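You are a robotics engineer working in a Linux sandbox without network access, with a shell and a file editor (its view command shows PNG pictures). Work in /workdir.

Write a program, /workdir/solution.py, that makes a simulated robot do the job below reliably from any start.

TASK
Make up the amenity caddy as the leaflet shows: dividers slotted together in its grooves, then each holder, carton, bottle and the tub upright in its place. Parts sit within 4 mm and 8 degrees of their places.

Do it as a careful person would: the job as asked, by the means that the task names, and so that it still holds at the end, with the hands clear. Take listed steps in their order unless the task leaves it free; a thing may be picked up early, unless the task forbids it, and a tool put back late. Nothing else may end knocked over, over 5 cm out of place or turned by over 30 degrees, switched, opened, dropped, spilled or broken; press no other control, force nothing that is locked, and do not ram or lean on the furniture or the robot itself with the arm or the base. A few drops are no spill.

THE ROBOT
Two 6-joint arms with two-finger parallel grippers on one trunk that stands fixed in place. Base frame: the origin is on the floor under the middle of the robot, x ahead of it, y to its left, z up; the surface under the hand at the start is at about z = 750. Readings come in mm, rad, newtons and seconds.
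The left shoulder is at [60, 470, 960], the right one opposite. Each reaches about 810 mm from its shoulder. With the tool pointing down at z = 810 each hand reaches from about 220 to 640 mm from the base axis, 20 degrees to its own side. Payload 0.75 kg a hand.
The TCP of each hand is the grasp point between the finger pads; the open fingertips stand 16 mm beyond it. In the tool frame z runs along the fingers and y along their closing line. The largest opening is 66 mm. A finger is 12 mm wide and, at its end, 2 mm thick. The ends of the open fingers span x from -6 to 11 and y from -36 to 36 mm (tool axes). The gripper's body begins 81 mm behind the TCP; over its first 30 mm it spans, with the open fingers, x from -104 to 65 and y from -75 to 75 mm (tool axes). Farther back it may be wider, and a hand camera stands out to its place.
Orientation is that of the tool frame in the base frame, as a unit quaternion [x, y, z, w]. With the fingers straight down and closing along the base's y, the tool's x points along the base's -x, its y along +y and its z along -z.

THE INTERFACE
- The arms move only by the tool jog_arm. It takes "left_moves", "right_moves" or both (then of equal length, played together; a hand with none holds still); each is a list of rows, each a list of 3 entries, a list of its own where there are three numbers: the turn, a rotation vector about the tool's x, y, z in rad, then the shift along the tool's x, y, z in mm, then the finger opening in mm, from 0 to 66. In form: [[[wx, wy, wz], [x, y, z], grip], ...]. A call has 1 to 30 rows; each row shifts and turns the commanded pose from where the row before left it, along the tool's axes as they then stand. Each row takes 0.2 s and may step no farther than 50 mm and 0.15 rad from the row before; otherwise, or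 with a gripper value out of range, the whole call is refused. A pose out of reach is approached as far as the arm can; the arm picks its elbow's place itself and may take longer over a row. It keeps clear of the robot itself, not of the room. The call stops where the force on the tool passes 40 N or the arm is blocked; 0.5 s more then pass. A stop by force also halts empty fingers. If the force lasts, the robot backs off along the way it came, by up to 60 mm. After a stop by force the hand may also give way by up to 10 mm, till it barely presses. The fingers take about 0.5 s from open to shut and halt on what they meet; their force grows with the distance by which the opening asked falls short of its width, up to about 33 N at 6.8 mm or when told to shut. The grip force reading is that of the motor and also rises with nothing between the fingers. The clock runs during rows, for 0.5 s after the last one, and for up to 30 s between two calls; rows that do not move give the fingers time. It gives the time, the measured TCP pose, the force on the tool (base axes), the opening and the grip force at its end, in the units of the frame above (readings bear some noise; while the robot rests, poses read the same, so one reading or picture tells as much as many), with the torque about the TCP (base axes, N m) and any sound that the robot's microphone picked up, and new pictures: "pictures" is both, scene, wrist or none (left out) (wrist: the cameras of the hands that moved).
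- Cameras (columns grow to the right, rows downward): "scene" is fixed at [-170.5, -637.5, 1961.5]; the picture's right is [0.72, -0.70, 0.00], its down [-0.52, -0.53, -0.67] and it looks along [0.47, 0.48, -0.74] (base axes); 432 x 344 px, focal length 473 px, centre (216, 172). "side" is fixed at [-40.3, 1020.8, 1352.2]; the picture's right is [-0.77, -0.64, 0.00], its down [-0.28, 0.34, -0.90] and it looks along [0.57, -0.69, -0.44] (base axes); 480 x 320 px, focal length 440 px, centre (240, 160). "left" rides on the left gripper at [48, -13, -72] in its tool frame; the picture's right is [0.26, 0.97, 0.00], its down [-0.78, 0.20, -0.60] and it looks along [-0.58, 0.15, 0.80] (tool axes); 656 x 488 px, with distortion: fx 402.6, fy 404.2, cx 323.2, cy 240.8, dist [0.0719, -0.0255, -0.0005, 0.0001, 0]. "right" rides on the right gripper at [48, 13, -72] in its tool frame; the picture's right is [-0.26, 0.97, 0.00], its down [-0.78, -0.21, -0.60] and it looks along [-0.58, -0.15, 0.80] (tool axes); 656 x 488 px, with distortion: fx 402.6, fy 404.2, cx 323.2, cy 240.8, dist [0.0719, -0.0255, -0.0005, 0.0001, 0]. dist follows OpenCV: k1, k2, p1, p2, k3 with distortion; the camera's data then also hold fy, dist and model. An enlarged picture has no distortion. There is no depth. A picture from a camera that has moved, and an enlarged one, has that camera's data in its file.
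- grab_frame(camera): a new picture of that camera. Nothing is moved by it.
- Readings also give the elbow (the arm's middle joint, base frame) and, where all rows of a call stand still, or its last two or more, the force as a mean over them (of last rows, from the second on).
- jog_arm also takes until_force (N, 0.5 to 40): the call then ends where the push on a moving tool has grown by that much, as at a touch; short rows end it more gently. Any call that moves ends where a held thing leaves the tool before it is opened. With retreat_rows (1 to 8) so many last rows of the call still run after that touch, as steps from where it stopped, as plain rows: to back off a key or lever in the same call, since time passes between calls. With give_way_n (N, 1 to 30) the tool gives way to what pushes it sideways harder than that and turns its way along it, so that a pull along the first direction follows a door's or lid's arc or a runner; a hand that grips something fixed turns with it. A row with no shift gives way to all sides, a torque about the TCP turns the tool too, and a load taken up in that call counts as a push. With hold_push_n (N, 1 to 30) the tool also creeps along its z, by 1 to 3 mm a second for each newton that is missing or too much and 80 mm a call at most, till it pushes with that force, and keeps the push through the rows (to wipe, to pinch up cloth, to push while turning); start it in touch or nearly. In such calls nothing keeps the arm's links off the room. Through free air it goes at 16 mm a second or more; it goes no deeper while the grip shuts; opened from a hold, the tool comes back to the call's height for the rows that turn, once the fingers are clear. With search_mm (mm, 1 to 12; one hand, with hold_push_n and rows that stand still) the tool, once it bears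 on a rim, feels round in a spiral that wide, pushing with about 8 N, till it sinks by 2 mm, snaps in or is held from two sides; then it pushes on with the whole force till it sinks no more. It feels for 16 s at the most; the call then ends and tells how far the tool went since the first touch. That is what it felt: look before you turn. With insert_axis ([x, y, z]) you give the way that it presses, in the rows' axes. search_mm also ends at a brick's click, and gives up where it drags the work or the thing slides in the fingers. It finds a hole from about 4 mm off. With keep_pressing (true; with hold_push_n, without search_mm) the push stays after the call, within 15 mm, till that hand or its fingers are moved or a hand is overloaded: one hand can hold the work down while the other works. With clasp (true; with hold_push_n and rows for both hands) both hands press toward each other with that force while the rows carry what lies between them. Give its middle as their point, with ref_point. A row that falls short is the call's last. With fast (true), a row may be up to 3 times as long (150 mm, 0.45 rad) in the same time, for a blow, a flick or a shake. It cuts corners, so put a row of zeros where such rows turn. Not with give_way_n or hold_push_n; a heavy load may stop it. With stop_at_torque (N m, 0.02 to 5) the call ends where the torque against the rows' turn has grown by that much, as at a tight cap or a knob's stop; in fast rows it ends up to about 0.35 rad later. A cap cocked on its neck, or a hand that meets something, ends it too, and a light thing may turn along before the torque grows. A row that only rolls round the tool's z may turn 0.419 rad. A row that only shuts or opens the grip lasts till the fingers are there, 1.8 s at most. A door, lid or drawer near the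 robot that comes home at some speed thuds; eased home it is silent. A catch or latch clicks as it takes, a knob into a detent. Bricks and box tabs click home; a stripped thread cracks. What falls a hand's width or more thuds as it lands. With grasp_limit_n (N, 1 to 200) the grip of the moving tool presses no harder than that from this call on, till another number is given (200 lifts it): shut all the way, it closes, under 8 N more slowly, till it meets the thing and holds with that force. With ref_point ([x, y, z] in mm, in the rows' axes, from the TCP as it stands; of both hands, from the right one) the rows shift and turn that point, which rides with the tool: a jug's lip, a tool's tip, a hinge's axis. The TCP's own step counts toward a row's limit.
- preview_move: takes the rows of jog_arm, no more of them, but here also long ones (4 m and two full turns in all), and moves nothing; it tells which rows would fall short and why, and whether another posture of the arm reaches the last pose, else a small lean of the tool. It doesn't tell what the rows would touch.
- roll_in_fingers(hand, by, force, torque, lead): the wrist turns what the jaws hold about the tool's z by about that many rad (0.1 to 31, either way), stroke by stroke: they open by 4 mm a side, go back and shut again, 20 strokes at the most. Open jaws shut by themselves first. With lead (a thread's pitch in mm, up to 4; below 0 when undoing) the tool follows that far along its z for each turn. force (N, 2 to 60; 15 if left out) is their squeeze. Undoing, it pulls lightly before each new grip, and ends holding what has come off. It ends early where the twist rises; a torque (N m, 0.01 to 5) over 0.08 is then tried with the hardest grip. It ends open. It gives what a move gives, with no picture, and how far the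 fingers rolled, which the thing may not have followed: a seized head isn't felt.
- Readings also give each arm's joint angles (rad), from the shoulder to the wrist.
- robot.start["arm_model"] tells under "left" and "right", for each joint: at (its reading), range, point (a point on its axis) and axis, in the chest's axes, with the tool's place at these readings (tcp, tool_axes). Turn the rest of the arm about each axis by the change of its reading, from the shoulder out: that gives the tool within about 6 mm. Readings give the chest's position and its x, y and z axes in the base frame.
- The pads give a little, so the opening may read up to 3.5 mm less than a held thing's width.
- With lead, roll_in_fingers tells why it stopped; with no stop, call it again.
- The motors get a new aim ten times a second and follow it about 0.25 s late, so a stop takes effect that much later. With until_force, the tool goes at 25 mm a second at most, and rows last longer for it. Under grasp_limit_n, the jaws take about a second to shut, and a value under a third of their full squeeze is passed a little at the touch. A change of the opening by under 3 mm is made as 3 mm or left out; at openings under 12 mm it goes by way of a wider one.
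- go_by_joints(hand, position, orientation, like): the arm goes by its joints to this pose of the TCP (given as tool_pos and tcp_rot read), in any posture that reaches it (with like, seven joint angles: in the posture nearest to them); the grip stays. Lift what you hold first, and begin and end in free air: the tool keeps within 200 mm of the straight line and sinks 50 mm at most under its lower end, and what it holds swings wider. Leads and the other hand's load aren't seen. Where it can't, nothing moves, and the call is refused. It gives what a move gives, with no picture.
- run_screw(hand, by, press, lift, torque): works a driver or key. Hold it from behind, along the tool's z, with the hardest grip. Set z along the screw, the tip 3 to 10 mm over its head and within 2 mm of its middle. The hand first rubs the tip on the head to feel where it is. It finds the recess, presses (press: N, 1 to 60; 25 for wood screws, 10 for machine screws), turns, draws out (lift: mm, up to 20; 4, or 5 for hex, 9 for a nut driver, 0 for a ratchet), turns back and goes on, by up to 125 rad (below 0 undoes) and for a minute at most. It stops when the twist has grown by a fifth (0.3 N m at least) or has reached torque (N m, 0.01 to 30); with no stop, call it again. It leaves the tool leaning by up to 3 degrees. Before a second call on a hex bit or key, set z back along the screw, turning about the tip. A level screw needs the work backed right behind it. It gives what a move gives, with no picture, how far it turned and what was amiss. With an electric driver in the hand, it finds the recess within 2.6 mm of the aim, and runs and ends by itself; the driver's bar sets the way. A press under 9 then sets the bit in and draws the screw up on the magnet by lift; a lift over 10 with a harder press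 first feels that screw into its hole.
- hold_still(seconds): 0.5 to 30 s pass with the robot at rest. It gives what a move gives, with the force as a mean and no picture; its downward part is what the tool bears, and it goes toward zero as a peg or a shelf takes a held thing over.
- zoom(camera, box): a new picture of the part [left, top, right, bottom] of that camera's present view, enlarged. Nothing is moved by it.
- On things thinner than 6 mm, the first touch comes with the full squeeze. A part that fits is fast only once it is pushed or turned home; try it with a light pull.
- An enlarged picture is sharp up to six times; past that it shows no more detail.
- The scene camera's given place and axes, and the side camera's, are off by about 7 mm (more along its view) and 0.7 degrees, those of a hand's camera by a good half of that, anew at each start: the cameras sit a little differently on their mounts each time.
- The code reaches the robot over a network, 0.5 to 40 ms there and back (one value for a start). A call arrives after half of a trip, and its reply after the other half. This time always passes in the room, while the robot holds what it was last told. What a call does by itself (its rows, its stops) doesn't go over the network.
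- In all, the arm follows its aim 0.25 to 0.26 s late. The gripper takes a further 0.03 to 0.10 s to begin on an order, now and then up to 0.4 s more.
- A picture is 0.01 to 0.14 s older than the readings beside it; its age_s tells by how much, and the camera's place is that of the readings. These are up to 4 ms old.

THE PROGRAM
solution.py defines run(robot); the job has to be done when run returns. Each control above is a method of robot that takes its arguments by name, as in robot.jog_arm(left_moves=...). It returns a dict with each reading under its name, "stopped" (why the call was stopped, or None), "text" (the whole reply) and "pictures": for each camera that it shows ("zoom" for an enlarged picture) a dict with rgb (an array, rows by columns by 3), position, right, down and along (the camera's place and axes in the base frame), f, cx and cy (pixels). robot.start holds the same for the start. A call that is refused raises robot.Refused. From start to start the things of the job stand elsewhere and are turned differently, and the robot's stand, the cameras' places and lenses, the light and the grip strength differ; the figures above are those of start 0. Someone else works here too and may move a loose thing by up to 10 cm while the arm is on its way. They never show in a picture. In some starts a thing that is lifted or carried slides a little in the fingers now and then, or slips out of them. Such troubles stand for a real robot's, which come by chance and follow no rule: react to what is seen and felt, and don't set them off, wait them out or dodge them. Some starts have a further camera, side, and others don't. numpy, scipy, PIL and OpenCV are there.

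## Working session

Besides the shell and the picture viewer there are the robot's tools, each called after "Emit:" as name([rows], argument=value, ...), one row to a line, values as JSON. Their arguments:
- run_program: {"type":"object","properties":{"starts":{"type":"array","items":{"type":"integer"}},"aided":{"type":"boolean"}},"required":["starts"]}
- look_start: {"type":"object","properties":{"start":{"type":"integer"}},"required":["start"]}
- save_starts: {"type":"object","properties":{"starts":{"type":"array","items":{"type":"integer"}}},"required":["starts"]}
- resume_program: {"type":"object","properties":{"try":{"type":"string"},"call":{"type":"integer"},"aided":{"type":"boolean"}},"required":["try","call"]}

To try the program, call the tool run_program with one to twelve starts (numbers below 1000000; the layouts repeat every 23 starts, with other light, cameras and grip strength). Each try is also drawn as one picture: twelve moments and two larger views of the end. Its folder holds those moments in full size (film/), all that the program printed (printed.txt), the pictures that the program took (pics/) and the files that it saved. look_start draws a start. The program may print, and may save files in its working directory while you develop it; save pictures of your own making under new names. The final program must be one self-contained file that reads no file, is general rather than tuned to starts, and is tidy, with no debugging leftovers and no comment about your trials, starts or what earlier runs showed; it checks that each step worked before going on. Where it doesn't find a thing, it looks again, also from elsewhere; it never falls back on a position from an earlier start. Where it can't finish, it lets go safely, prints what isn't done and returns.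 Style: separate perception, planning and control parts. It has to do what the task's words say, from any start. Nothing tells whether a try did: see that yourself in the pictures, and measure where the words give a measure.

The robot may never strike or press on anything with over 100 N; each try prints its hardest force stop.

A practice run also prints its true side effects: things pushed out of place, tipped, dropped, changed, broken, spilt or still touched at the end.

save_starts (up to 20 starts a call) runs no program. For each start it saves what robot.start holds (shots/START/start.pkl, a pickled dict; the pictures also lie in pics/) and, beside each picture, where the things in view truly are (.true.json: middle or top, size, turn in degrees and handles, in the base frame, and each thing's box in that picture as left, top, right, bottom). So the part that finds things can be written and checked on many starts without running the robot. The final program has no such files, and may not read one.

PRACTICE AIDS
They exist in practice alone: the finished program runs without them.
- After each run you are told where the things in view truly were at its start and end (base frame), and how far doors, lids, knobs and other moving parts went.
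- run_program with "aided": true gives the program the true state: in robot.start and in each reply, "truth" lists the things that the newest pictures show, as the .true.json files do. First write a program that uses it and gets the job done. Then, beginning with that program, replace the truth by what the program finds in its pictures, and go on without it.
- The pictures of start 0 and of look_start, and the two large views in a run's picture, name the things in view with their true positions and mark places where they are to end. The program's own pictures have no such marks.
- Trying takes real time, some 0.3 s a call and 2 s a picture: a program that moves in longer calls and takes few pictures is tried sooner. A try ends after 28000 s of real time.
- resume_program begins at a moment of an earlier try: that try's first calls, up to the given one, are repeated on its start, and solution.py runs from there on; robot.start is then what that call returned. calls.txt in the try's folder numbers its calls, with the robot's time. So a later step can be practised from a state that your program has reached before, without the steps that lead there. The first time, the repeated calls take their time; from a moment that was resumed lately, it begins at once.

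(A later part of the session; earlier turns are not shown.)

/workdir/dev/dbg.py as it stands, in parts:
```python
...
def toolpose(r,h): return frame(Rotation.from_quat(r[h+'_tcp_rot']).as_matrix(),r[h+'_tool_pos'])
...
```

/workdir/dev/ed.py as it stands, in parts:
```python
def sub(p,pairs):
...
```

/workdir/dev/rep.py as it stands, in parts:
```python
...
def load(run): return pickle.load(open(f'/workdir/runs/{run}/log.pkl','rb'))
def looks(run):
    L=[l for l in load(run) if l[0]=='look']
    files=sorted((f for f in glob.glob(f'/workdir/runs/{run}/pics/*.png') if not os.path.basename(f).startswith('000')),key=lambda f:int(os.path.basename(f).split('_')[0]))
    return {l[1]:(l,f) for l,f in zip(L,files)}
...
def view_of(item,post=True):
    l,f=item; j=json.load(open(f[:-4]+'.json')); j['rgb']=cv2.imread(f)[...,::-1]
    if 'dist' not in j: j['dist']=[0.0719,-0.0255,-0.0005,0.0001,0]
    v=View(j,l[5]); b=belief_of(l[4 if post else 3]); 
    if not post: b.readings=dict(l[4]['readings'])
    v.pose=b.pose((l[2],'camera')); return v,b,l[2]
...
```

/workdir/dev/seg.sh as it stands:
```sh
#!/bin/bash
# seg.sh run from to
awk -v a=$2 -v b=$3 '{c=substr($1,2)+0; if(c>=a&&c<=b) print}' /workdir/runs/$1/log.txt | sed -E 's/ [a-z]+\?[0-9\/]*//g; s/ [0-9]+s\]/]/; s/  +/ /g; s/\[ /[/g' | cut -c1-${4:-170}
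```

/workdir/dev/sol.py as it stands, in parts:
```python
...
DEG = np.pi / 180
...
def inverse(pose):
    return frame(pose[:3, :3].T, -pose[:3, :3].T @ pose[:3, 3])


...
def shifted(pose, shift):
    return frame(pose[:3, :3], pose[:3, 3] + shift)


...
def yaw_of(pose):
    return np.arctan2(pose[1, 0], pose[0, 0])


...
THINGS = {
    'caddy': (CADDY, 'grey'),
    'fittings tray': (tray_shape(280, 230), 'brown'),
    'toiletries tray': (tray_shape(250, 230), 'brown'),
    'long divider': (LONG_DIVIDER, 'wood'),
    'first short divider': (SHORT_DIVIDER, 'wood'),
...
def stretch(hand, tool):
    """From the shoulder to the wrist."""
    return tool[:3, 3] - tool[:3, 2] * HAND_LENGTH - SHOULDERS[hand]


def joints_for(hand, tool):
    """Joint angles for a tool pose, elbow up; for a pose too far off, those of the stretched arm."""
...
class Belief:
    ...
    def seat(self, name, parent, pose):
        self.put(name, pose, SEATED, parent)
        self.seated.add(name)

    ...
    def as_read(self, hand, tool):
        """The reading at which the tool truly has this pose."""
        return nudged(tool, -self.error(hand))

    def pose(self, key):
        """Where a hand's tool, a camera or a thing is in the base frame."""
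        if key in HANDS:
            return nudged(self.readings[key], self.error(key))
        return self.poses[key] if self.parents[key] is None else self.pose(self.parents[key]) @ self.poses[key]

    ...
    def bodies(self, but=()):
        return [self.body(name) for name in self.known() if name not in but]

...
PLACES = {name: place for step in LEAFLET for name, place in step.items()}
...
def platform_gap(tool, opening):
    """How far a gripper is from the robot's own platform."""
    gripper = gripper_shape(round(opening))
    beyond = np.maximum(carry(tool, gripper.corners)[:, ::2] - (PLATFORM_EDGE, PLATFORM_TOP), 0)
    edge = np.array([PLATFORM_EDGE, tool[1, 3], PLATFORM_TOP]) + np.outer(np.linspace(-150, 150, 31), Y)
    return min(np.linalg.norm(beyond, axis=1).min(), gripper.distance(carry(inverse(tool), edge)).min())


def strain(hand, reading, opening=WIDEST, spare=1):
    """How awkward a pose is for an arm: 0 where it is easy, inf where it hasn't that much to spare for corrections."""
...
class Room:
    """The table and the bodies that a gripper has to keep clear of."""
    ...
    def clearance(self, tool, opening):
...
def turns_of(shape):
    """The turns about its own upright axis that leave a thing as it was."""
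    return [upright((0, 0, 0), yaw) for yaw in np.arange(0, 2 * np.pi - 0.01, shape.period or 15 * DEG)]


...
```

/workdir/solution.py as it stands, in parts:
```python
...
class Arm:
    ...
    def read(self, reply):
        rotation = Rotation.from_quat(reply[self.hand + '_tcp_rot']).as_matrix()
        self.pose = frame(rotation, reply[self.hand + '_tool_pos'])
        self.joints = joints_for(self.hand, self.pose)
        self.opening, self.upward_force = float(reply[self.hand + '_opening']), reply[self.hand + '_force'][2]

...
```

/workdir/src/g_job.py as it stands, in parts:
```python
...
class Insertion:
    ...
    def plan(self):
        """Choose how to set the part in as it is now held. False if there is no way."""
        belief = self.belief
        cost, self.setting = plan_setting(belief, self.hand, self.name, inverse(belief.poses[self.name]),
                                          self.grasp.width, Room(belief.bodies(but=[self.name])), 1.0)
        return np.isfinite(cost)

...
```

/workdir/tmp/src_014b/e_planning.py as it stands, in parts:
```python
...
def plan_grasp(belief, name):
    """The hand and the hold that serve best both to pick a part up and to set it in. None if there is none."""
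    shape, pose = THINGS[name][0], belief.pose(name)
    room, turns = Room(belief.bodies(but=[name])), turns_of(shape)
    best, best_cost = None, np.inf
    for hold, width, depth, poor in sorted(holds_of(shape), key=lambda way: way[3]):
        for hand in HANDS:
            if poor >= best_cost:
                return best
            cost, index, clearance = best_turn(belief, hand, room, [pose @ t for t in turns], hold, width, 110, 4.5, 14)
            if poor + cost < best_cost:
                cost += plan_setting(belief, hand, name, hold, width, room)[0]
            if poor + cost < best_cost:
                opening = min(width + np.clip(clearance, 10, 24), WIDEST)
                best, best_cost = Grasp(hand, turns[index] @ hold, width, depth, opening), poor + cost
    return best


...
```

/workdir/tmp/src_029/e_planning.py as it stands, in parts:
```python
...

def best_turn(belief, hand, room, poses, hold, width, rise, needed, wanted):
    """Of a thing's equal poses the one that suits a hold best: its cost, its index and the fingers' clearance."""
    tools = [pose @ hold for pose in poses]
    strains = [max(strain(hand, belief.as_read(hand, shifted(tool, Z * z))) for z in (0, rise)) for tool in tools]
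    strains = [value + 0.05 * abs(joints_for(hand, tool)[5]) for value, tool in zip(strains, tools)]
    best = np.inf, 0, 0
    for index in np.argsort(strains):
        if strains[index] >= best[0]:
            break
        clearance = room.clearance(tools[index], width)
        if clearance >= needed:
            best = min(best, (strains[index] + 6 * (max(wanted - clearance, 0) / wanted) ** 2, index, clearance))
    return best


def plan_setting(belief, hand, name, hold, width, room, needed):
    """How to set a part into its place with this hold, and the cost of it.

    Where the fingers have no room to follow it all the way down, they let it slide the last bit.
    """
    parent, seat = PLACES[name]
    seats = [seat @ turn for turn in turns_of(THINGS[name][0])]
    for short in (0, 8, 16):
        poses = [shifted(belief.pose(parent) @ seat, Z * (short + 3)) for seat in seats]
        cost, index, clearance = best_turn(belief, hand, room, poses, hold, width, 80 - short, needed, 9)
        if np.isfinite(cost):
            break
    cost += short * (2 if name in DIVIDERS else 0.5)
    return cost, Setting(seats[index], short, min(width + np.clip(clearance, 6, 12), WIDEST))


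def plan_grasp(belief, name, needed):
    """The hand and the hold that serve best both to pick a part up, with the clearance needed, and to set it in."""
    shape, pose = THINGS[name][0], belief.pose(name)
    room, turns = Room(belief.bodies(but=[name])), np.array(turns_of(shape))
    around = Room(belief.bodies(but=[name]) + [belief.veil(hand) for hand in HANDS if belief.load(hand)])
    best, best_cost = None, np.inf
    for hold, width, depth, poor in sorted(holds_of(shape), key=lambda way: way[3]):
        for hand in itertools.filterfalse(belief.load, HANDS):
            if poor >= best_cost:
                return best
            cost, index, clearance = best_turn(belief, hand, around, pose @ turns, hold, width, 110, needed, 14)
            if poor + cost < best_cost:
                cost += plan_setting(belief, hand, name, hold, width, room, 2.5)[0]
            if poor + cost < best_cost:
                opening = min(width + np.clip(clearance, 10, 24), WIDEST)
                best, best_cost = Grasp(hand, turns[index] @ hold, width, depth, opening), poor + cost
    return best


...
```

```bash
cd /workdir && cat > tmp/t_plan.py <<'E'
import sys; sys.path.insert(0,'/workdir/dev')
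from rep import *
np.set_printoptions(precision=2,suppress=True,linewidth=200)
LL=looks('029_start187'); L=load('029_start187')
calls={l[1]:l for l in L if l[0]=='call'}
name='soap'
for c0,c1,cg in ((259,263,267),(276,280,283),(280,293,296),(293,306,309)):
    v,b,h=view_of(LL[c1])
    b.readings[h]=toolpose(calls[cg-1][4],h)
    hold=inverse(b.pose(name))@b.pose(h)
    print('---',c1,h,'hold',hold[:3,3],'z',hold[:3,2],'y',hold[:3,1],'caddy',b.pose('caddy')[:3,3],yaw_of(b.pose('caddy'))/DEG)
    room=Room(b.bodies(but=[name])); par,seat=PLACES[name]
    for short in (0,8,16):
        for t in turns_of(THINGS[name][0]):
            tool=shifted(b.pose(par)@seat@t,Z*(short+3))@hold
            rd=[b.as_read(h,shifted(tool,Z*z)) for z in (0,80-short)]
            print(short,'strain',[round(float(strain(h,r)),1) for r in rd],[round(float(strain(h,r,spare=0)),1) for r in rd],'clear %.1f'%room.clearance(tool,52),joints_for(h,rd[0]),'span %.0f'%np.linalg.norm(stretch(h,rd[0])),'gap %.1f'%platform_gap(rd[0],66))
E
OMP_NUM_THREADS=1 python3 tmp/t_plan.py; dev/seg.sh 029_start187 259 312 170 | grep -E ' mv |grip'
```

```text
--- 263 right hold [ 0.11 -4.38 67.48] z [ 0.    0.5  -0.86] y [-1.    0.01 -0.  ] caddy [308.44 -12.13 749.98] 90.93157756523141
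0 strain [inf, inf] [inf, inf] clear 15.1 [ 0.95  1.26  0.28  0.5   1.86 -2.14] span 663 gap 160.1
0 strain [1.7, 2.9] [1.7, 2.9] clear 7.6 [ 1.25  0.92  0.93 -0.51  1.11  1.46] span 566 gap 77.2
8 strain [inf, inf] [inf, inf] clear 18.1 [ 0.95  1.25  0.28  0.5   1.87 -2.13] span 663 gap 158.8
8 strain [1.8, 2.9] [1.8, 2.9] clear 10.6 [ 1.25  0.91  0.92 -0.51  1.13  1.45] span 567 gap 81.1
16 strain [inf, inf] [inf, inf] clear 19.7 [ 0.95  1.23  0.28  0.5   1.88 -2.12] span 664 gap 157.5
16 strain [1.9, 2.9] [1.9, 2.9] clear 13.9 [ 1.25  0.9   0.91 -0.5   1.14  1.44] span 568 gap 84.9
--- 280 right hold [ 0.05 -2.33 59.65] z [-0.    0.34 -0.94] y [-1. -0.  0.] caddy [308.03 -11.62 749.91] 90.93929527510282
0 strain [inf, inf] [inf, inf] clear 9.2 [ 0.99  1.25  0.28  0.35  1.77 -2.13] span 645 gap 132.1
0 strain [2.7, inf] [2.7, 4.2] clear 7.8 [ 1.2   0.97  0.81 -0.29  1.19  1.28] span 578 gap 87.4
8 strain [inf, inf] [inf, inf] clear 16.0 [ 0.99  1.24  0.28  0.35  1.78 -2.13] span 645 gap 133.3
8 strain [2.8, inf] [2.8, 4.2] clear 10.6 [ 1.2   0.96  0.8  -0.29  1.21  1.28] span 579 gap 89.9
16 strain [inf, inf] [inf, inf] clear 18.9 [ 0.99  1.22  0.28  0.36  1.79 -2.12] span 646 gap 140.8
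16 strain [2.9, inf] [2.9, 4.2] clear 12.8 [ 1.2   0.95  0.79 -0.29  1.23  1.27] span 580 gap 92.4
--- 293 right hold [ 1.06  8.14 60.92] z [ 0.   -0.35 -0.94] y [-1.  0. -0.] caddy [308.67 -12.05 749.9 ] 90.92655559053304
0 strain [2.8, inf] [2.8, 4.3] clear 6.3 [ 1.21  0.98  0.8  -0.28  1.24 -1.83] span 579 gap 33.7
0 strain [inf, inf] [inf, inf] clear 12.5 [0.98 1.26 0.28 0.38 1.79 1.04] span 647 gap 129.9
8 strain [2.9, inf] [2.9, 4.3] clear 9.0 [ 1.21  0.97  0.79 -0.27  1.25 -1.84] span 580 gap 37.6
8 strain [inf, inf] [inf, inf] clear 18.0 [0.98 1.25 0.28 0.38 1.81 1.04] span 647 gap 137.2
16 strain [3.0, inf] [3.0, 4.3] clear 12.0 [ 1.21  0.96  0.78 -0.27  1.27 -1.84] span 580 gap 45.2
16 strain [inf, inf] [inf, inf] clear 19.2 [0.98 1.24 0.28 0.39 1.82 1.05] span 648 gap 144.5
--- 306 right hold [ 1.14  3.25 63.7 ] z [-0.   -0.5  -0.86] y [-1.   -0.    0.01] caddy [309.96 -12.38 749.92] 90.92527620336658
0 strain [1.5, 2.4] [1.5, 2.4] clear 6.5 [ 1.25  0.92  0.96 -0.51  1.09 -1.69] span 563 gap 31.0
0 strain [inf, inf] [inf, inf] clear 11.9 [0.95 1.28 0.28 0.5  1.85 0.99] span 656 gap 144.6
8 strain [1.5, 2.4] [1.5, 2.4] clear 10.2 [ 1.25  0.91  0.95 -0.5   1.11 -1.7 ] span 563 gap 34.7
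8 strain [inf, inf] [inf, inf] clear 13.8 [0.95 1.26 0.28 0.5  1.86 1.  ] span 656 gap 142.3
16 strain [1.6, 2.4] [1.6, 2.4] clear 14.8 [ 1.25  0.9   0.94 -0.5   1.12 -1.71] span 564 gap 38.5
16 strain [inf, inf] [inf, inf] clear 15.4 [0.95 1.25 0.28 0.5  1.87 1.  ] span 657 gap 140.1
[260] mv r [490.9 -247.6 877.1] miss [2.5 2.9 5.5] [0.7 -0.5 -0. ] F [3.2 0.7 3.5] 
[262] mv r [477.5 -232.3 840.5] miss [0.2 1.1 2. ] [0.4 0.2 -0.5] F [2.1 0.9 3.2] 
[264] mv r [477.7 -232.2 838.4] miss [1.8 2.1 2.2] [0.5 -0.3 -0.3] F [-10.5 -4.8 1.6] 
[265] mv r [477.7 -232.2 838.4] miss [-0.8 -1. -0.4] [0.3 0.5 -0.4] F [1.7 1. 2.1] 
[266] mv r [477.7 -232.2 821.4] miss [-0.6 0.8 1.1] [0.2 0.1 -0.3] F [2.1 0.3 3.3] C
[267] grip r 0 -> 51.6 10.9
[268] mv r [476.8 -231.5 846.2] miss [0.1 0.1 0.8] [0.4 -0.4 -0.2] F [-0.8 -0.6 -6. ] 
[271] mv l [330. 330. 980.] miss [-2.7 1.8 2.9] [-0.2 -0.8 -0.2] F [-0.1 0.4 -0.6] 
[273] mv r [255.1 -174.8 1126.1] miss [-5.5 -1. 1.2] [0.4 -0.3 0.6] F [3.6 5.5 5.1] 
[275] mv r [282.5 -268.9 1085.2] miss [-5.3 0.3 1.6] [0.9 -0.3 0.3] F [1.7 1.5 0.2] 
[277] mv r [487.5 -242.3 880.7] miss [-2.9 2.1 1.1] [0.9 -0.1 -0.2] F [3.1 0.4 3.4] 
[279] mv r [478.4 -231.8 841.3] miss [-0.4 1. -0.1] [0.2 0.2 -0. ] F [2.3 0.8 2.9] 
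[281] mv r [478.6 -231.7 839.3] miss [-0.5 -0.1 -0.9] [0.1 0.3 -0.1] F [0.3 -0.5 2. ] 
[282] mv r [478.6 -231.7 813.3] miss [-0.1 0.2 1.6] [-0. 0. 0.2] F [2.6 1.1 3.8] C
[283] grip r 0 -> 51.6 10.7
[284] mv r [477.9 -230.9 838.3] miss [1.1 0.4 -2. ] [0.1 0.2 0.3] F [-0.7 0.4 -6.6] 
[285] mv r [270. -282.3 834.6] miss [-0.4 1.7 1.8] [0. -0.5 0.4] F [2.1 0.2 4.1] 
[286] mv r [270. -282.3 805.6] miss [-0. -0.6 1.1] [0.1 0.2 -0.2] F [0.8 -1.1 6.4] C
[288] grip r 62.0 -> 61.5 0.0
[289] mv r [269.8 -283. 866.9] miss [1. -0.3 5.6] [0.5 -0.8 -0. ] F [0.4 0.3 -6.4] 
[290] mv r [270. -271.6 876. ] miss [1.5 -1.8 -1.7] [-0.4 0.1 -0.2] F [-0.9 -2.4 -0.9] 
[292] mv r [266.8 -269.8 834. ] miss [0.9 -1.7 -3.1] [-0.4 -0. -0.3] F [1.1 1.5 4.2] 
[294] mv r [266.8 -269.8 811. ] miss [2.3 -1.1 0.4] [-0.7 -0.3 -0. ] F [1.1 2.7 3.1] C
[295] mv r [266.8 -269.8 811. ] miss [1.1 -0.2 -0.1] [-0.5 -0.1 -0.2] F [4.5 5.1 -3.1] 
[296] grip r 0 -> 51.6 11.3
[297] mv r [266.8 -270.6 835.4] miss [1.1 -0.2 -1.7] [-0.2 -0.3 -0.2] F [-0.3 -0.9 -6.8] 
[298] mv r [277.6 -440. 836. ] miss [-0.9 4.5 -1.6] [0.8 0. -0.2] F [3.1 -0.4 3.1] 
[299] mv r [277.6 -440. 807. ] miss [0.5 -0.7 3.5] [0.8 -0.1 0.8] F [1.3 -0.4 13.1] C
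[301] grip r 66.0 -> 65.7 0.1
[302] mv r [278.1 -440.6 865.6] miss [0.8 -0.9 2.7] [0.4 -0.4 0.2] F [-0.3 0.2 -6. ] 
[303] mv r [273.7 -440. 874.3] miss [-0.6 -1.4 2.3] [0.2 -0.3 -0.1] F [-5. -1.3 -1. ] 
[305] mv r [268.8 -436.9 832.3] miss [0.6 0.1 1.5] [0.5 -0.1 0. ] F [3.4 -0.8 3.7] 
[307] mv r [267.5 -438.5 830.3] miss [-0.8 0.8 0.3] [0.1 0.1 0. ] F [7.3 0.7 -3.7] 
[308] mv r [267.5 -438.5 813.3] miss [-0.4 -1.1 0.4] [0.4 0.1 0.1] F [1.9 -0.1 3.4] C
[309] grip r 0 -> 51.6 10.8
[310] mv r [266.6 -439.7 838.4] miss [0.3 -0.9 -0.5] [0.1 -0.1 -0.1] F [-0.1 -0.5 -6.2] 
[311] mv l [427.8 179.4 905.6] miss [0.1 2.4 2. ] [0.2 -0.3 0.3] F [-3.2 0.3 -2.1] 
```

```bash
cd /workdir && python3 - <<'E'
import sys; sys.path.insert(0,'dev')
from ed import sub
sub('e_planning.py',[
('''def best_turn(belief, hand, room, poses, hold, width, rise, needed, wanted):''','''def best_turn(belief, hand, room, poses, hold, width, rise, needed, wanted, spare=1):'''),
('''    strains = [max(strain(hand, belief.as_read(hand, shifted(tool, Z * z))) for z in (0, rise)) for tool in tools]
''','''    strains = [max(strain(hand, belief.as_read(hand, shifted(tool, Z * z)), spare=spare) for z in (0, rise))
               for tool in tools]
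'''),
('''def plan_setting(belief, hand, name, hold, width, room, needed):
    """How to set a part into its place with this hold, and the cost of it.
''','''def plan_setting(belief, hand, name, hold, width, room, spare=1):
    """How to set a part into its place with this hold, and the cost of it. spare scales the margins.
'''),
('''hold, width, 80 - short, needed, 9)''','''hold, width, 80 - short, 2.5 * spare, 9, spare)'''),
('''plan_setting(belief, hand, name, hold, width, room, 2.5)[0]''','''plan_setting(belief, hand, name, hold, width, room)[0]'''),
])
sub('g_job.py',[
('''Room(belief.bodies(but=[self.name])), 1.0)''','''Room(belief.bodies(but=[self.name])), spare=0.4)'''),
])
E
grep -n 'plan_setting(' src/*.py; awk 'length>120{print FILENAME": "FNR}' src/*.py; ./build.sh dev/log.py; cp -r src tmp/src_030; python3 -c "import ast;ast.parse(open('solution.py').read())"
```

```text
src/e_planning.py:164:def plan_setting(belief, hand, name, hold, width, room, spare=1):
src/e_planning.py:192:                cost += plan_setting(belief, hand, name, hold, width, room)[0]
src/g_job.py:354:        cost, self.setting = plan_setting(belief, self.hand, self.name, inverse(belief.poses[self.name]),
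```

Emit:
run_program(starts=[180,187,191,192,193,194,195,196,197,198,199,200])

```text
start 180: the program ran to its end; ended at 766 s after 541 calls; force stops 0; side effects: none; picture: runs/030_start180/film.png
truly, at the start (base frame, mm): amenity caddy middle [558.0, 147.0, 772.0], turned -97.0 degrees; long divider middle [512.0, 440.0, 772.0], turned -90.0 degrees; short divider middle [452.0, 508.0, 772.0], turned -90.0 degrees; short divider middle [452.0, 372.0, 772.0], turned -90.0 degrees; bottle holder middle [579.0, 487.0, 779.0], turned 132.0 degrees; bottle holder middle [564.0, 347.0, 779.0], turned -93.0 degrees; orange shampoo bottle middle [600.0, -174.0, 802.0], turned -90.0 degrees; white conditioner bottle middle [600.0, -58.0, 802.0], turned -90.0 degrees; green shower gel bottle middle [600.0, -232.0, 802.0], turned -90.0 degrees; pink lotion bottle middle [539.0, -138.0, 802.0], turned 8.0 degrees; blue dental kit carton middle [462.0, -200.0, 789.0], turned -90.0 degrees; yellow shower cap carton middle [462.0, -90.0, 789.0], turned -90.0 degrees; purple soap carton middle [527.0, -55.0, 786.0], turned 50.0 degrees; teal cotton pad tub middle [530.0, -200.0, 792.0], turned -90.0 degrees; toiletries tray middle [530.0, -145.0, 755.0], turned -90.0 degrees; fittings tray middle [530.0, 440.0, 759.0], turned -90.0 degrees
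truly, at the end (base frame, mm): amenity caddy middle [546.0, 147.0, 772.0], turned -91.0 degrees; long divider middle [536.0, 147.0, 777.0], turned -91.0 degrees; short divider middle [545.0, 89.0, 777.0], turned -1.0 degrees; short divider middle [546.0, 177.0, 777.0], turned -1.0 degrees; bottle holder middle [567.0, 132.0, 784.0], turned 89.0 degrees; bottle holder middle [568.0, 222.0, 784.0], turned 90.0 degrees; orange shampoo bottle middle [569.0, 242.0, 813.0], turned -16.0 degrees; white conditioner bottle middle [568.0, 203.0, 813.0], turned -1.0 degrees; green shower gel bottle middle [568.0, 151.0, 813.0], turned -59.0 degrees; pink lotion bottle middle [568.0, 112.0, 813.0], turned 36.0 degrees; blue dental kit carton middle [519.0, 223.0, 794.0], turned -91.0 degrees; yellow shower cap carton middle [517.0, 132.0, 794.0], turned -91.0 degrees; purple soap carton middle [517.0, 59.0, 791.0], turned 89.0 degrees; teal cotton pad tub middle [566.0, 60.0, 797.0], turned -61.0 degrees; fittings tray middle [529.0, 440.0, 759.0], turned -90.0 degrees; folded teal t-shirt middle [555.0, -448.0, 781.0], turned -89.0 degrees
calls 541 pics 196 sim 766s real 2162s cpu 86s

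start 187: the program ran to its end; ended at 746 s after 536 calls; force stops 0; side effects: none; picture: runs/030_start187/film.png
truly, at the start (base frame, mm): amenity caddy middle [526.0, -13.0, 772.0], turned 90.0 degrees; long divider middle [466.0, 291.0, 772.0], turned -89.0 degrees; short divider middle [405.0, 358.0, 772.0], turned -89.0 degrees; short divider middle [408.0, 222.0, 772.0], turned -89.0 degrees; bottle holder middle [530.0, 350.0, 779.0], turned -98.0 degrees; bottle holder middle [547.0, 232.0, 779.0], turned -89.0 degrees; orange shampoo bottle middle [550.0, -324.0, 802.0], turned -90.0 degrees; white conditioner bottle middle [550.0, -208.0, 802.0], turned -90.0 degrees; green shower gel bottle middle [550.0, -382.0, 802.0], turned -90.0 degrees; pink lotion bottle middle [550.0, -266.0, 802.0], turned -90.0 degrees; blue dental kit carton middle [412.0, -350.0, 789.0], turned -90.0 degrees; yellow shower cap carton middle [412.0, -240.0, 789.0], turned -90.0 degrees; purple soap carton middle [472.0, -227.0, 786.0], turned -138.0 degrees; teal cotton pad tub middle [480.0, -350.0, 792.0], turned -90.0 degrees; toiletries tray middle [480.0, -295.0, 755.0], turned -90.0 degrees; fittings tray middle [484.0, 291.0, 759.0], turned -89.0 degrees
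truly, at the end (base frame, mm): amenity caddy middle [510.0, -2.0, 772.0], turned 91.0 degrees; long divider middle [521.0, -2.0, 777.0], turned 91.0 degrees; short divider middle [511.0, -32.0, 777.0], turned -179.0 degrees; short divider middle [509.0, 56.0, 777.0], turned -179.0 degrees; bottle holder middle [491.0, 10.0, 784.0], turned -89.0 degrees; bottle holder middle [493.0, -76.0, 784.0], turned -89.0 degrees; orange shampoo bottle middle [493.0, -96.0, 813.0], turned -91.0 degrees; white conditioner bottle middle [494.0, -56.0, 813.0], turned -14.0 degrees; green shower gel bottle middle [491.0, -9.0, 813.0], turned -45.0 degrees; pink lotion bottle middle [491.0, 30.0, 813.0], turned -17.0 degrees; blue dental kit carton middle [542.0, -76.0, 794.0], turned -89.0 degrees; yellow shower cap carton middle [540.0, 12.0, 794.0], turned -89.0 degrees; purple soap carton middle [537.0, 85.0, 791.0], turned 91.0 degrees; teal cotton pad tub middle [488.0, 85.0, 797.0], turned -18.0 degrees; fittings tray middle [484.0, 291.0, 759.0], turned -89.0 degrees; toiletries tray middle [480.0, -295.0, 755.0], turned -90.0 degrees
calls 536 pics 189 sim 746s real 1967s cpu 75s

start 191: the program ran to its end; ended at 838 s after 576 calls; force stops 0; side effects: none; picture: runs/030_start191/film.png
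truly, at the start (base frame, mm): amenity caddy middle [511.0, 54.0, 772.0], turned -86.0 degrees; long divider middle [462.0, 340.0, 772.0], turned -90.0 degrees; short divider middle [402.0, 408.0, 772.0], turned -90.0 degrees; short divider middle [402.0, 272.0, 772.0], turned -90.0 degrees; bottle holder middle [542.0, 400.0, 779.0], turned -90.0 degrees; bottle holder middle [532.0, 303.0, 779.0], turned -20.0 degrees; orange shampoo bottle middle [550.0, -274.0, 802.0], turned -90.0 degrees; white conditioner bottle middle [550.0, -158.0, 802.0], turned -90.0 degrees; green shower gel bottle middle [550.0, -332.0, 802.0], turned -90.0 degrees; pink lotion bottle middle [550.0, -216.0, 802.0], turned -90.0 degrees; blue dental kit carton middle [412.0, -300.0, 789.0], turned -90.0 degrees; yellow shower cap carton middle [412.0, -190.0, 789.0], turned -90.0 degrees; purple soap carton middle [480.0, -185.0, 786.0], turned -90.0 degrees; teal cotton pad tub middle [480.0, -300.0, 792.0], turned -90.0 degrees; toiletries tray middle [480.0, -245.0, 755.0], turned -90.0 degrees; fittings tray middle [480.0, 340.0, 759.0], turned -90.0 degrees
truly, at the end (base frame, mm): amenity caddy middle [493.0, 54.0, 772.0], turned -92.0 degrees; long divider middle [483.0, 54.0, 777.0], turned -92.0 degrees; short divider middle [490.0, -4.0, 777.0], turned -2.0 degrees; short divider middle [494.0, 84.0, 777.0], turned -3.0 degrees; bottle holder middle [512.0, 39.0, 784.0], turned -94.0 degrees; bottle holder middle [517.0, 126.0, 784.0], turned -92.0 degrees; orange shampoo bottle middle [518.0, 146.0, 813.0], turned -1.0 degrees; white conditioner bottle middle [515.0, 108.0, 813.0], turned 14.0 degrees; green shower gel bottle middle [514.0, 58.0, 813.0], turned -49.0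 degrees; pink lotion bottle middle [511.0, 20.0, 813.0], turned -49.0 degrees; blue dental kit carton middle [467.0, 130.0, 794.0], turned -92.0 degrees; yellow shower cap carton middle [464.0, 42.0, 794.0], turned -92.0 degrees; purple soap carton middle [459.0, -31.0, 791.0], turned -93.0 degrees; teal cotton pad tub middle [509.0, -35.0, 797.0], turned -43.0 degrees; fittings tray middle [478.0, 340.0, 759.0], turned -90.0 degrees; toiletries tray middle [480.0, -245.0, 755.0], turned -90.0 degrees
calls 576 pics 207 sim 838s real 2269s cpu 85s

start 192: the program ran to its end; ended at 804 s after 562 calls; force stops 0; side effects: none; picture: runs/030_start192/film.png
truly, at the start (base frame, mm): amenity caddy middle [523.0, 83.0, 772.0], turned -85.0 degrees; long divider middle [462.0, 386.0, 772.0], turned -90.0 degrees; short divider middle [402.0, 454.0, 772.0], turned -90.0 degrees; short divider middle [402.0, 318.0, 772.0], turned -90.0 degrees; bottle holder middle [542.0, 446.0, 779.0], turned -90.0 degrees; bottle holder middle [542.0, 326.0, 779.0], turned -90.0 degrees; orange shampoo bottle middle [550.0, -224.0, 802.0], turned -90.0 degrees; white conditioner bottle middle [550.0, -108.0, 802.0], turned -90.0 degrees; green shower gel bottle middle [550.0, -282.0, 802.0], turned -90.0 degrees; pink lotion bottle middle [550.0, -166.0, 802.0], turned -90.0 degrees; blue dental kit carton middle [412.0, -250.0, 789.0], turned -90.0 degrees; yellow shower cap carton middle [412.0, -140.0, 789.0], turned -90.0 degrees; purple soap carton middle [466.0, -123.0, 786.0], turned 103.0 degrees; teal cotton pad tub middle [489.0, -227.0, 792.0], turned 176.0 degrees; toiletries tray middle [480.0, -195.0, 755.0], turned -90.0 degrees
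truly, at the end (base frame, mm): amenity caddy middle [510.0, 78.0, 772.0], turned -91.0 degrees; long divider middle [500.0, 78.0, 777.0], turned -91.0 degrees; short divider middle [508.0, 20.0, 777.0], turned -1.0 degrees; short divider middle [510.0, 108.0, 777.0], turned -1.0 degrees; bottle holder middle [531.0, 62.0, 784.0], turned -91.0 degrees; bottle holder middle [531.0, 152.0, 784.0], turned -91.0 degrees; orange shampoo bottle middle [532.0, 172.0, 813.0], turned -31.0 degrees; white conditioner bottle middle [531.0, 132.0, 813.0], turned -47.0 degrees; green shower gel bottle middle [531.0, 82.0, 813.0], turned -46.0 degrees; pink lotion bottle middle [531.0, 43.0, 813.0], turned -62.0 degrees; blue dental kit carton middle [483.0, 152.0, 794.0], turned -91.0 degrees; yellow shower cap carton middle [480.0, 64.0, 794.0], turned -91.0 degrees; purple soap carton middle [479.0, -9.0, 791.0], turned 89.0 degrees; teal cotton pad tub middle [529.0, -11.0, 797.0], turned -157.0 degrees; fittings tray middle [478.0, 386.0, 759.0], turned -89.0 degrees; toiletries tray middle [480.0, -195.0, 755.0], turned -90.0 degrees
calls 562 pics 204 sim 804s real 2143s cpu 77s

start 193: the program ran to its end; ended at 785 s after 550 calls; force stops 0; side effects: none; picture: runs/030_start193/film.png
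truly, at the start (base frame, mm): amenity caddy middle [496.0, -64.0, 772.0], turned -96.0 degrees; long divider middle [463.0, 240.0, 772.0], turned -91.0 degrees; short divider middle [403.0, 308.0, 772.0], turned -91.0 degrees; short divider middle [402.0, 172.0, 772.0], turned -91.0 degrees; bottle holder middle [543.0, 299.0, 779.0], turned -91.0 degrees; bottle holder middle [528.0, 149.0, 779.0], turned 96.0 degrees; orange shampoo bottle middle [555.0, -368.0, 802.0], turned -89.0 degrees; white conditioner bottle middle [553.0, -252.0, 802.0], turned -89.0 degrees; green shower gel bottle middle [555.0, -426.0, 802.0], turned -89.0 degrees; pink lotion bottle middle [554.0, -310.0, 802.0], turned -89.0 degrees; blue dental kit carton middle [417.0, -396.0, 789.0], turned -89.0 degrees; yellow shower cap carton middle [415.0, -286.0, 789.0], turned -89.0 degrees; purple soap carton middle [497.0, -290.0, 786.0], turned -59.0 degrees; teal cotton pad tub middle [485.0, -395.0, 792.0], turned -89.0 degrees; toiletries tray middle [484.0, -340.0, 755.0], turned -89.0 degrees; fittings tray middle [481.0, 239.0, 759.0], turned -91.0 degrees
truly, at the end (base frame, mm): amenity caddy middle [488.0, -58.0, 772.0], turned -89.0 degrees; long divider middle [479.0, -58.0, 777.0], turned -89.0 degrees; short divider middle [488.0, -29.0, 777.0], turned 1.0 degrees; short divider middle [490.0, -116.0, 777.0], turned 1.0 degrees; bottle holder middle [508.0, 14.0, 784.0], turned -89.0 degrees; bottle holder middle [510.0, -71.0, 784.0], turned 91.0 degrees; orange shampoo bottle middle [507.0, 35.0, 813.0], turned -16.0 degrees; white conditioner bottle middle [509.0, -4.0, 813.0], turned -29.0 degrees; green shower gel bottle middle [510.0, -52.0, 813.0], turned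 -27.0 degrees; pink lotion bottle middle [511.0, -90.0, 813.0], turned -46.0 degrees; blue dental kit carton middle [459.0, 14.0, 794.0], turned -88.0 degrees; yellow shower cap carton middle [460.0, -75.0, 794.0], turned -89.0 degrees; purple soap carton middle [461.0, -147.0, 791.0], turned -89.0 degrees; teal cotton pad tub middle [512.0, -145.0, 797.0], turned -43.0 degrees; toiletries tray middle [484.0, -340.0, 755.0], turned -89.0 degrees; fittings tray middle [479.0, 239.0, 759.0], turned -91.0 degrees
calls 550 pics 193 sim 785s real 2190s cpu 86s

start 194: the program ran to its end; ended at 729 s after 516 calls; force stops 0; side effects: none; picture: runs/030_start194/film.png
truly, at the start (base frame, mm): amenity caddy middle [566.0, 42.0, 772.0], turned -99.0 degrees; long divider middle [512.0, 340.0, 772.0], turned -90.0 degrees; short divider middle [452.0, 408.0, 772.0], turned -90.0 degrees; short divider middle [452.0, 272.0, 772.0], turned -90.0 degrees; bottle holder middle [591.0, 357.0, 779.0], turned -89.0 degrees; bottle holder middle [580.0, 239.0, 779.0], turned 173.0 degrees; orange shampoo bottle middle [600.0, -274.0, 802.0], turned -90.0 degrees; white conditioner bottle middle [600.0, -158.0, 802.0], turned -90.0 degrees; green shower gel bottle middle [600.0, -332.0, 802.0], turned -90.0 degrees; pink lotion bottle middle [543.0, -230.0, 802.0], turned 130.0 degrees; blue dental kit carton middle [462.0, -300.0, 789.0], turned -90.0 degrees; yellow shower cap carton middle [462.0, -190.0, 789.0], turned -90.0 degrees; purple soap carton middle [535.0, -165.0, 786.0], turned 151.0 degrees; teal cotton pad tub middle [526.0, -320.0, 792.0], turned -2.0 degrees
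truly, at the end (base frame, mm): amenity caddy middle [555.0, 27.0, 772.0], turned -92.0 degrees; long divider middle [545.0, 27.0, 777.0], turned -92.0 degrees; short divider middle [553.0, -31.0, 777.0], turned -2.0 degrees; short divider middle [556.0, 57.0, 777.0], turned -2.0 degrees; bottle holder middle [576.0, 11.0, 784.0], turned 88.0 degrees; bottle holder middle [578.0, 101.0, 784.0], turned 89.0 degrees; orange shampoo bottle middle [578.0, 121.0, 813.0], turned -1.0 degrees; white conditioner bottle middle [578.0, 82.0, 813.0], turned -61.0 degrees; green shower gel bottle middle [577.0, 31.0, 813.0], turned -46.0 degrees; pink lotion bottle middle [576.0, -9.0, 813.0], turned 156.0 degrees; blue dental kit carton middle [527.0, 101.0, 794.0], turned -91.0 degrees; yellow shower cap carton middle [525.0, 14.0, 794.0], turned -92.0 degrees; purple soap carton middle [522.0, -60.0, 791.0], turned 88.0 degrees; teal cotton pad tub middle [573.0, -61.0, 797.0], turned 40.0 degrees; fittings tray middle [529.0, 340.0, 759.0], turned -90.0 degrees; toiletries tray middle [530.0, -245.0, 755.0], turned -90.0 degrees
calls 516 pics 188 sim 729s real 2023s cpu 69s

start 195: the program ran to its end; ended at 785 s after 550 calls; force stops 0; side effects: none; picture: runs/030_start195/film.png
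truly, at the start (base frame, mm): amenity caddy middle [562.0, 58.0, 772.0], turned -90.0 degrees; long divider middle [512.0, 340.0, 772.0], turned -90.0 degrees; short divider middle [452.0, 408.0, 772.0], turned -90.0 degrees; short divider middle [452.0, 272.0, 772.0], turned -90.0 degrees; bottle holder middle [592.0, 400.0, 779.0], turned -90.0 degrees; bottle holder middle [577.0, 274.0, 779.0], turned 33.0 degrees; orange shampoo bottle middle [605.0, -277.0, 802.0], turned -92.0 degrees; white conditioner bottle middle [608.0, -161.0, 802.0], turned -92.0 degrees; green shower gel bottle middle [603.0, -335.0, 802.0], turned -92.0 degrees; pink lotion bottle middle [589.0, -221.0, 802.0], turned 8.0 degrees; blue dental kit carton middle [466.0, -299.0, 789.0], turned -92.0 degrees; yellow shower cap carton middle [469.0, -189.0, 789.0], turned -92.0 degrees; purple soap carton middle [537.0, -186.0, 786.0], turned -92.0 degrees; teal cotton pad tub middle [534.0, -301.0, 792.0], turned -92.0 degrees; toiletries tray middle [536.0, -246.0, 755.0], turned -92.0 degrees
truly, at the end (base frame, mm): amenity caddy middle [550.0, 50.0, 772.0], turned -91.0 degrees; long divider middle [539.0, 50.0, 777.0], turned -91.0 degrees; short divider middle [548.0, -9.0, 777.0], turned -1.0 degrees; short divider middle [550.0, 79.0, 777.0], turned -1.0 degrees; bottle holder middle [571.0, 33.0, 784.0], turned -91.0 degrees; bottle holder middle [571.0, 122.0, 784.0], turned -92.0 degrees; orange shampoo bottle middle [572.0, 142.0, 813.0], turned -19.0 degrees; white conditioner bottle middle [571.0, 104.0, 813.0], turned 10.0 degrees; green shower gel bottle middle [571.0, 52.0, 813.0], turned -49.0 degrees; pink lotion bottle middle [571.0, 14.0, 813.0], turned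 34.0 degrees; blue dental kit carton middle [520.0, 122.0, 794.0], turned -90.0 degrees; yellow shower cap carton middle [520.0, 35.0, 794.0], turned -91.0 degrees; purple soap carton middle [518.0, -38.0, 791.0], turned -91.0 degrees; teal cotton pad tub middle [569.0, -40.0, 797.0], turned -47.0 degrees; fittings tray middle [530.0, 340.0, 759.0], turned -90.0 degrees; toiletries tray middle [536.0, -246.0, 755.0], turned -92.0 degrees
calls 550 pics 199 sim 784s real 2099s cpu 76s

start 196: the program ran to its end; ended at 793 s after 548 calls; force stops 0; side effects: none; picture: runs/030_start196/film.png
truly, at the start (base frame, mm): amenity caddy middle [577.0, 83.0, 772.0], turned -97.0 degrees; long divider middle [517.0, 391.0, 772.0], turned -92.0 degrees; short divider middle [460.0, 461.0, 772.0], turned -92.0 degrees; short divider middle [455.0, 325.0, 772.0], turned -92.0 degrees; bottle holder middle [589.0, 442.0, 779.0], turned -104.0 degrees; bottle holder middle [595.0, 328.0, 779.0], turned -92.0 degrees; orange shampoo bottle middle [603.0, -233.0, 802.0], turned -91.0 degrees; white conditioner bottle middle [606.0, -117.0, 802.0], turned -91.0 degrees; green shower gel bottle middle [601.0, -291.0, 802.0], turned -91.0 degrees; pink lotion bottle middle [604.0, -175.0, 802.0], turned -91.0 degrees; blue dental kit carton middle [464.0, -255.0, 789.0], turned -91.0 degrees; yellow shower cap carton middle [467.0, -145.0, 789.0], turned -91.0 degrees; purple soap carton middle [552.0, -145.0, 786.0], turned 75.0 degrees; teal cotton pad tub middle [533.0, -285.0, 792.0], turned -28.0 degrees; fittings tray middle [535.0, 390.0, 759.0], turned -92.0 degrees; toiletries tray middle [533.0, -202.0, 755.0], turned -91.0 degrees
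truly, at the end (base frame, mm): amenity caddy middle [557.0, 70.0, 772.0], turned -91.0 degrees; long divider middle [547.0, 70.0, 777.0], turned -91.0 degrees; short divider middle [556.0, 11.0, 777.0], turned -1.0 degrees; short divider middle [558.0, 99.0, 777.0], turned -1.0 degrees; bottle holder middle [578.0, 54.0, 784.0], turned 89.0 degrees; bottle holder middle [579.0, 143.0, 784.0], turned 89.0 degrees; orange shampoo bottle middle [579.0, 163.0, 813.0], turned -32.0 degrees; white conditioner bottle middle [579.0, 124.0, 813.0], turned -2.0 degrees; green shower gel bottle middle [578.0, 73.0, 813.0], turned -47.0 degrees; pink lotion bottle middle [577.0, 35.0, 813.0], turned -35.0 degrees; blue dental kit carton middle [529.0, 144.0, 794.0], turned -90.0 degrees; yellow shower cap carton middle [529.0, 58.0, 794.0], turned -91.0 degrees; purple soap carton middle [526.0, -18.0, 791.0], turned 88.0 degrees; teal cotton pad tub middle [577.0, -17.0, 797.0], turned 14.0 degrees; fittings tray middle [534.0, 390.0, 759.0], turned -92.0 degrees; toiletries tray middle [533.0, -202.0, 755.0], turned -91.0 degrees
calls 548 pics 196 sim 793s real 2102s cpu 77s

start 197: the program ran to its end; ended at 818 s after 575 calls; force stops 0; side effects: none; picture: runs/030_start197/film.png
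truly, at the start (base frame, mm): amenity caddy middle [526.0, -58.0, 772.0], turned -94.0 degrees; long divider middle [472.0, 240.0, 772.0], turned -90.0 degrees; short divider middle [413.0, 308.0, 772.0], turned -90.0 degrees; short divider middle [412.0, 172.0, 772.0], turned -90.0 degrees; bottle holder middle [530.0, 300.0, 779.0], turned 72.0 degrees; bottle holder middle [531.0, 167.0, 779.0], turned 112.0 degrees; orange shampoo bottle middle [550.0, -374.0, 802.0], turned -90.0 degrees; white conditioner bottle middle [550.0, -258.0, 802.0], turned -90.0 degrees; green shower gel bottle middle [550.0, -432.0, 802.0], turned -90.0 degrees; pink lotion bottle middle [550.0, -316.0, 802.0], turned -90.0 degrees; blue dental kit carton middle [412.0, -400.0, 789.0], turned -90.0 degrees; yellow shower cap carton middle [412.0, -290.0, 789.0], turned -90.0 degrees; purple soap carton middle [462.0, -332.0, 786.0], turned 103.0 degrees; teal cotton pad tub middle [480.0, -400.0, 792.0], turned -90.0 degrees; toiletries tray middle [480.0, -345.0, 755.0], turned -90.0 degrees; fittings tray middle [490.0, 240.0, 759.0], turned -90.0 degrees
truly, at the end (base frame, mm): amenity caddy middle [516.0, -62.0, 772.0], turned -88.0 degrees; long divider middle [506.0, -62.0, 777.0], turned -89.0 degrees; short divider middle [515.0, -32.0, 777.0], turned 2.0 degrees; short divider middle [517.0, -120.0, 777.0], turned 2.0 degrees; bottle holder middle [534.0, 11.0, 784.0], turned 92.0 degrees; bottle holder middle [537.0, -77.0, 784.0], turned 92.0 degrees; orange shampoo bottle middle [533.0, 31.0, 813.0], turned 3.0 degrees; white conditioner bottle middle [535.0, -8.0, 813.0], turned 0.0 degrees; green shower gel bottle middle [536.0, -58.0, 813.0], turned -26.0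 degrees; pink lotion bottle middle [538.0, -95.0, 813.0], turned -43.0 degrees; blue dental kit carton middle [485.0, 11.0, 794.0], turned -88.0 degrees; yellow shower cap carton middle [488.0, -79.0, 794.0], turned -89.0 degrees; purple soap carton middle [489.0, -152.0, 791.0], turned 90.0 degrees; teal cotton pad tub middle [538.0, -151.0, 797.0], turned 1.0 degrees; toiletries tray middle [480.0, -345.0, 755.0], turned -90.0 degrees; fittings tray middle [488.0, 240.0, 759.0], turned -90.0 degrees
calls 575 pics 210 sim 818s real 2204s cpu 83s

start 198: the program ran to its end; ended at 927 s after 622 calls; force stops 0; side effects: none; picture: runs/030_start198/film.png
truly, at the start (base frame, mm): amenity caddy middle [554.0, 84.0, 772.0], turned -93.0 degrees; long divider middle [512.0, 390.0, 772.0], turned -90.0 degrees; short divider middle [452.0, 458.0, 772.0], turned -90.0 degrees; short divider middle [452.0, 322.0, 772.0], turned -90.0 degrees; bottle holder middle [584.0, 476.0, 779.0], turned -62.0 degrees; bottle holder middle [587.0, 307.0, 779.0], turned -52.0 degrees; orange shampoo bottle middle [600.0, -224.0, 802.0], turned -90.0 degrees; white conditioner bottle middle [600.0, -108.0, 802.0], turned -90.0 degrees; green shower gel bottle middle [600.0, -282.0, 802.0], turned -90.0 degrees; pink lotion bottle middle [600.0, -166.0, 802.0], turned -90.0 degrees; blue dental kit carton middle [462.0, -250.0, 789.0], turned -90.0 degrees; yellow shower cap carton middle [462.0, -140.0, 789.0], turned -90.0 degrees; purple soap carton middle [534.0, -154.0, 786.0], turned -126.0 degrees; teal cotton pad tub middle [530.0, -250.0, 792.0], turned -90.0 degrees; toiletries tray middle [530.0, -195.0, 755.0], turned -90.0 degrees;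 folded teal t-shirt middle [555.0, -498.0, 781.0], turned -89.0 degrees
truly, at the end (base frame, mm): amenity caddy middle [544.0, 76.0, 772.0], turned -91.0 degrees; long divider middle [534.0, 76.0, 777.0], turned -91.0 degrees; short divider middle [543.0, 17.0, 777.0], turned -1.0 degrees; short divider middle [544.0, 106.0, 777.0], turned -1.0 degrees; bottle holder middle [565.0, 60.0, 784.0], turned -91.0 degrees; bottle holder middle [565.0, 150.0, 784.0], turned -91.0 degrees; orange shampoo bottle middle [565.0, 171.0, 813.0], turned -30.0 degrees; white conditioner bottle middle [564.0, 130.0, 813.0], turned 102.0 degrees; green shower gel bottle middle [565.0, 80.0, 813.0], turned -46.0 degrees; pink lotion bottle middle [565.0, 40.0, 813.0], turned -32.0 degrees; blue dental kit carton middle [516.0, 150.0, 794.0], turned -91.0 degrees; yellow shower cap carton middle [516.0, 61.0, 794.0], turned -91.0 degrees; purple soap carton middle [514.0, -13.0, 791.0], turned 89.0 degrees; teal cotton pad tub middle [562.0, -14.0, 797.0], turned -47.0 degrees; fittings tray middle [530.0, 390.0, 759.0], turned -90.0 degrees; toiletries tray middle [530.0, -195.0, 755.0], turned -90.0 degrees
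calls 622 pics 224 sim 927s real 2418s cpu 102s

start 199: the program ran to its end; ended at 937 s after 658 calls; force stops 0; side effects: none; picture: runs/030_start199/film.png
truly, at the start (base frame, mm): amenity caddy middle [569.0, 97.0, 772.0], turned -99.0 degrees; long divider middle [512.0, 390.0, 772.0], turned -90.0 degrees; short divider middle [452.0, 458.0, 772.0], turned -90.0 degrees; short divider middle [452.0, 322.0, 772.0], turned -90.0 degrees; bottle holder middle [592.0, 450.0, 779.0], turned -90.0 degrees; bottle holder middle [569.0, 321.0, 779.0], turned -103.0 degrees; orange shampoo bottle middle [600.0, -224.0, 802.0], turned -90.0 degrees; white conditioner bottle middle [600.0, -108.0, 802.0], turned -90.0 degrees; green shower gel bottle middle [600.0, -282.0, 802.0], turned -90.0 degrees; pink lotion bottle middle [600.0, -166.0, 802.0], turned -90.0 degrees; blue dental kit carton middle [462.0, -250.0, 789.0], turned -90.0 degrees; yellow shower cap carton middle [462.0, -140.0, 789.0], turned -90.0 degrees; purple soap carton middle [537.0, -115.0, 786.0], turned 158.0 degrees; teal cotton pad tub middle [522.0, -283.0, 792.0], turned 4.0 degrees; toiletries tray middle [530.0, -195.0, 755.0], turned -90.0 degrees; fittings tray middle [530.0, 390.0, 759.0], turned -90.0 degrees
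truly, at the end (base frame, mm): amenity caddy middle [560.0, 100.0, 772.0], turned -91.0 degrees; long divider middle [550.0, 100.0, 777.0], turned -91.0 degrees; short divider middle [559.0, 41.0, 777.0], turned -1.0 degrees; short divider middle [561.0, 129.0, 777.0], turned -1.0 degrees; bottle holder middle [583.0, 174.0, 784.0], turned 89.0 degrees; bottle holder middle [581.0, 85.0, 784.0], turned -91.0 degrees; orange shampoo bottle middle [584.0, 193.0, 813.0], turned -49.0 degrees; white conditioner bottle middle [583.0, 155.0, 813.0], turned -1.0 degrees; green shower gel bottle middle [582.0, 105.0, 813.0], turned -47.0 degrees; pink lotion bottle middle [581.0, 65.0, 813.0], turned -30.0 degrees; blue dental kit carton middle [533.0, 173.0, 794.0], turned -91.0 degrees; yellow shower cap carton middle [531.0, 85.0, 794.0], turned -92.0 degrees; purple soap carton middle [528.0, 11.0, 791.0], turned 87.0 degrees; teal cotton pad tub middle [578.0, 10.0, 797.0], turned 49.0 degrees; fittings tray middle [531.0, 390.0, 759.0], turned -90.0 degrees; toiletries tray middle [530.0, -195.0, 755.0], turned -90.0 degrees
calls 658 pics 232 sim 938s real 2615s cpu 96s

start 200: the program ran to its end; ended at 204 s after 60 calls; force stops 0; side effects: none; picture: runs/030_start200/film.png
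truly, at the start (base frame, mm): amenity caddy middle [558.0, -14.0, 772.0], turned -95.0 degrees; long divider middle [513.0, 281.0, 772.0], turned -89.0 degrees; short divider middle [453.0, 349.0, 772.0], turned -89.0 degrees; short divider middle [454.0, 213.0, 772.0], turned -89.0 degrees; bottle holder middle [599.0, 358.0, 779.0], turned 4.0 degrees; bottle holder middle [594.0, 222.0, 779.0], turned -89.0 degrees; orange shampoo bottle middle [604.0, -342.0, 802.0], turned -92.0 degrees; white conditioner bottle middle [586.0, -228.0, 802.0], turned -68.0 degrees; green shower gel bottle middle [602.0, -400.0, 802.0], turned -92.0 degrees; pink lotion bottle middle [606.0, -284.0, 802.0], turned -92.0 degrees; blue dental kit carton middle [465.0, -364.0, 789.0], turned -92.0 degrees; yellow shower cap carton middle [468.0, -254.0, 789.0], turned -92.0 degrees; purple soap carton middle [537.0, -291.0, 786.0], turned 91.0 degrees; teal cotton pad tub middle [533.0, -366.0, 792.0], turned -92.0 degrees; toiletries tray middle [535.0, -311.0, 755.0], turned -92.0 degrees; fittings tray middle [531.0, 281.0, 759.0], turned -89.0 degrees
truly, at the end (base frame, mm): amenity caddy middle [558.0, -14.0, 772.0], turned -95.0 degrees; long divider middle [513.0, 281.0, 772.0], turned -89.0 degrees; short divider middle [453.0, 349.0, 772.0], turned -89.0 degrees; short divider middle [454.0, 213.0, 772.0], turned -89.0 degrees; bottle holder middle [599.0, 358.0, 779.0], turned 4.0 degrees; bottle holder middle [594.0, 222.0, 779.0], turned -89.0 degrees; orange shampoo bottle middle [604.0, -342.0, 802.0], turned -92.0 degrees; white conditioner bottle middle [586.0, -228.0, 802.0], turned -68.0 degrees; green shower gel bottle middle [602.0, -400.0, 802.0],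 turned -92.0 degrees; pink lotion bottle middle [606.0, -284.0, 802.0], turned -92.0 degrees; blue dental kit carton middle [465.0, -364.0, 789.0], turned -92.0 degrees; yellow shower cap carton middle [468.0, -254.0, 789.0], turned -92.0 degrees; purple soap carton middle [537.0, -291.0, 786.0], turned 91.0 degrees; teal cotton pad tub middle [533.0, -366.0, 792.0], turned -92.0 degrees; fittings tray middle [531.0, 281.0, 759.0], turned -89.0 degrees; toiletries tray middle [535.0, -311.0, 755.0], turned -92.0 degrees
Not done: did not find the conditioner, lotion, toiletries tray. Parts not in their places: long divider, first short divider, second short divider, first holder, second holder, tub, soap, shower cap, dental kit, shampoo, conditioner, shower gel, lotion
calls 60 pics 27 sim 204s real 474s cpu 95s
```

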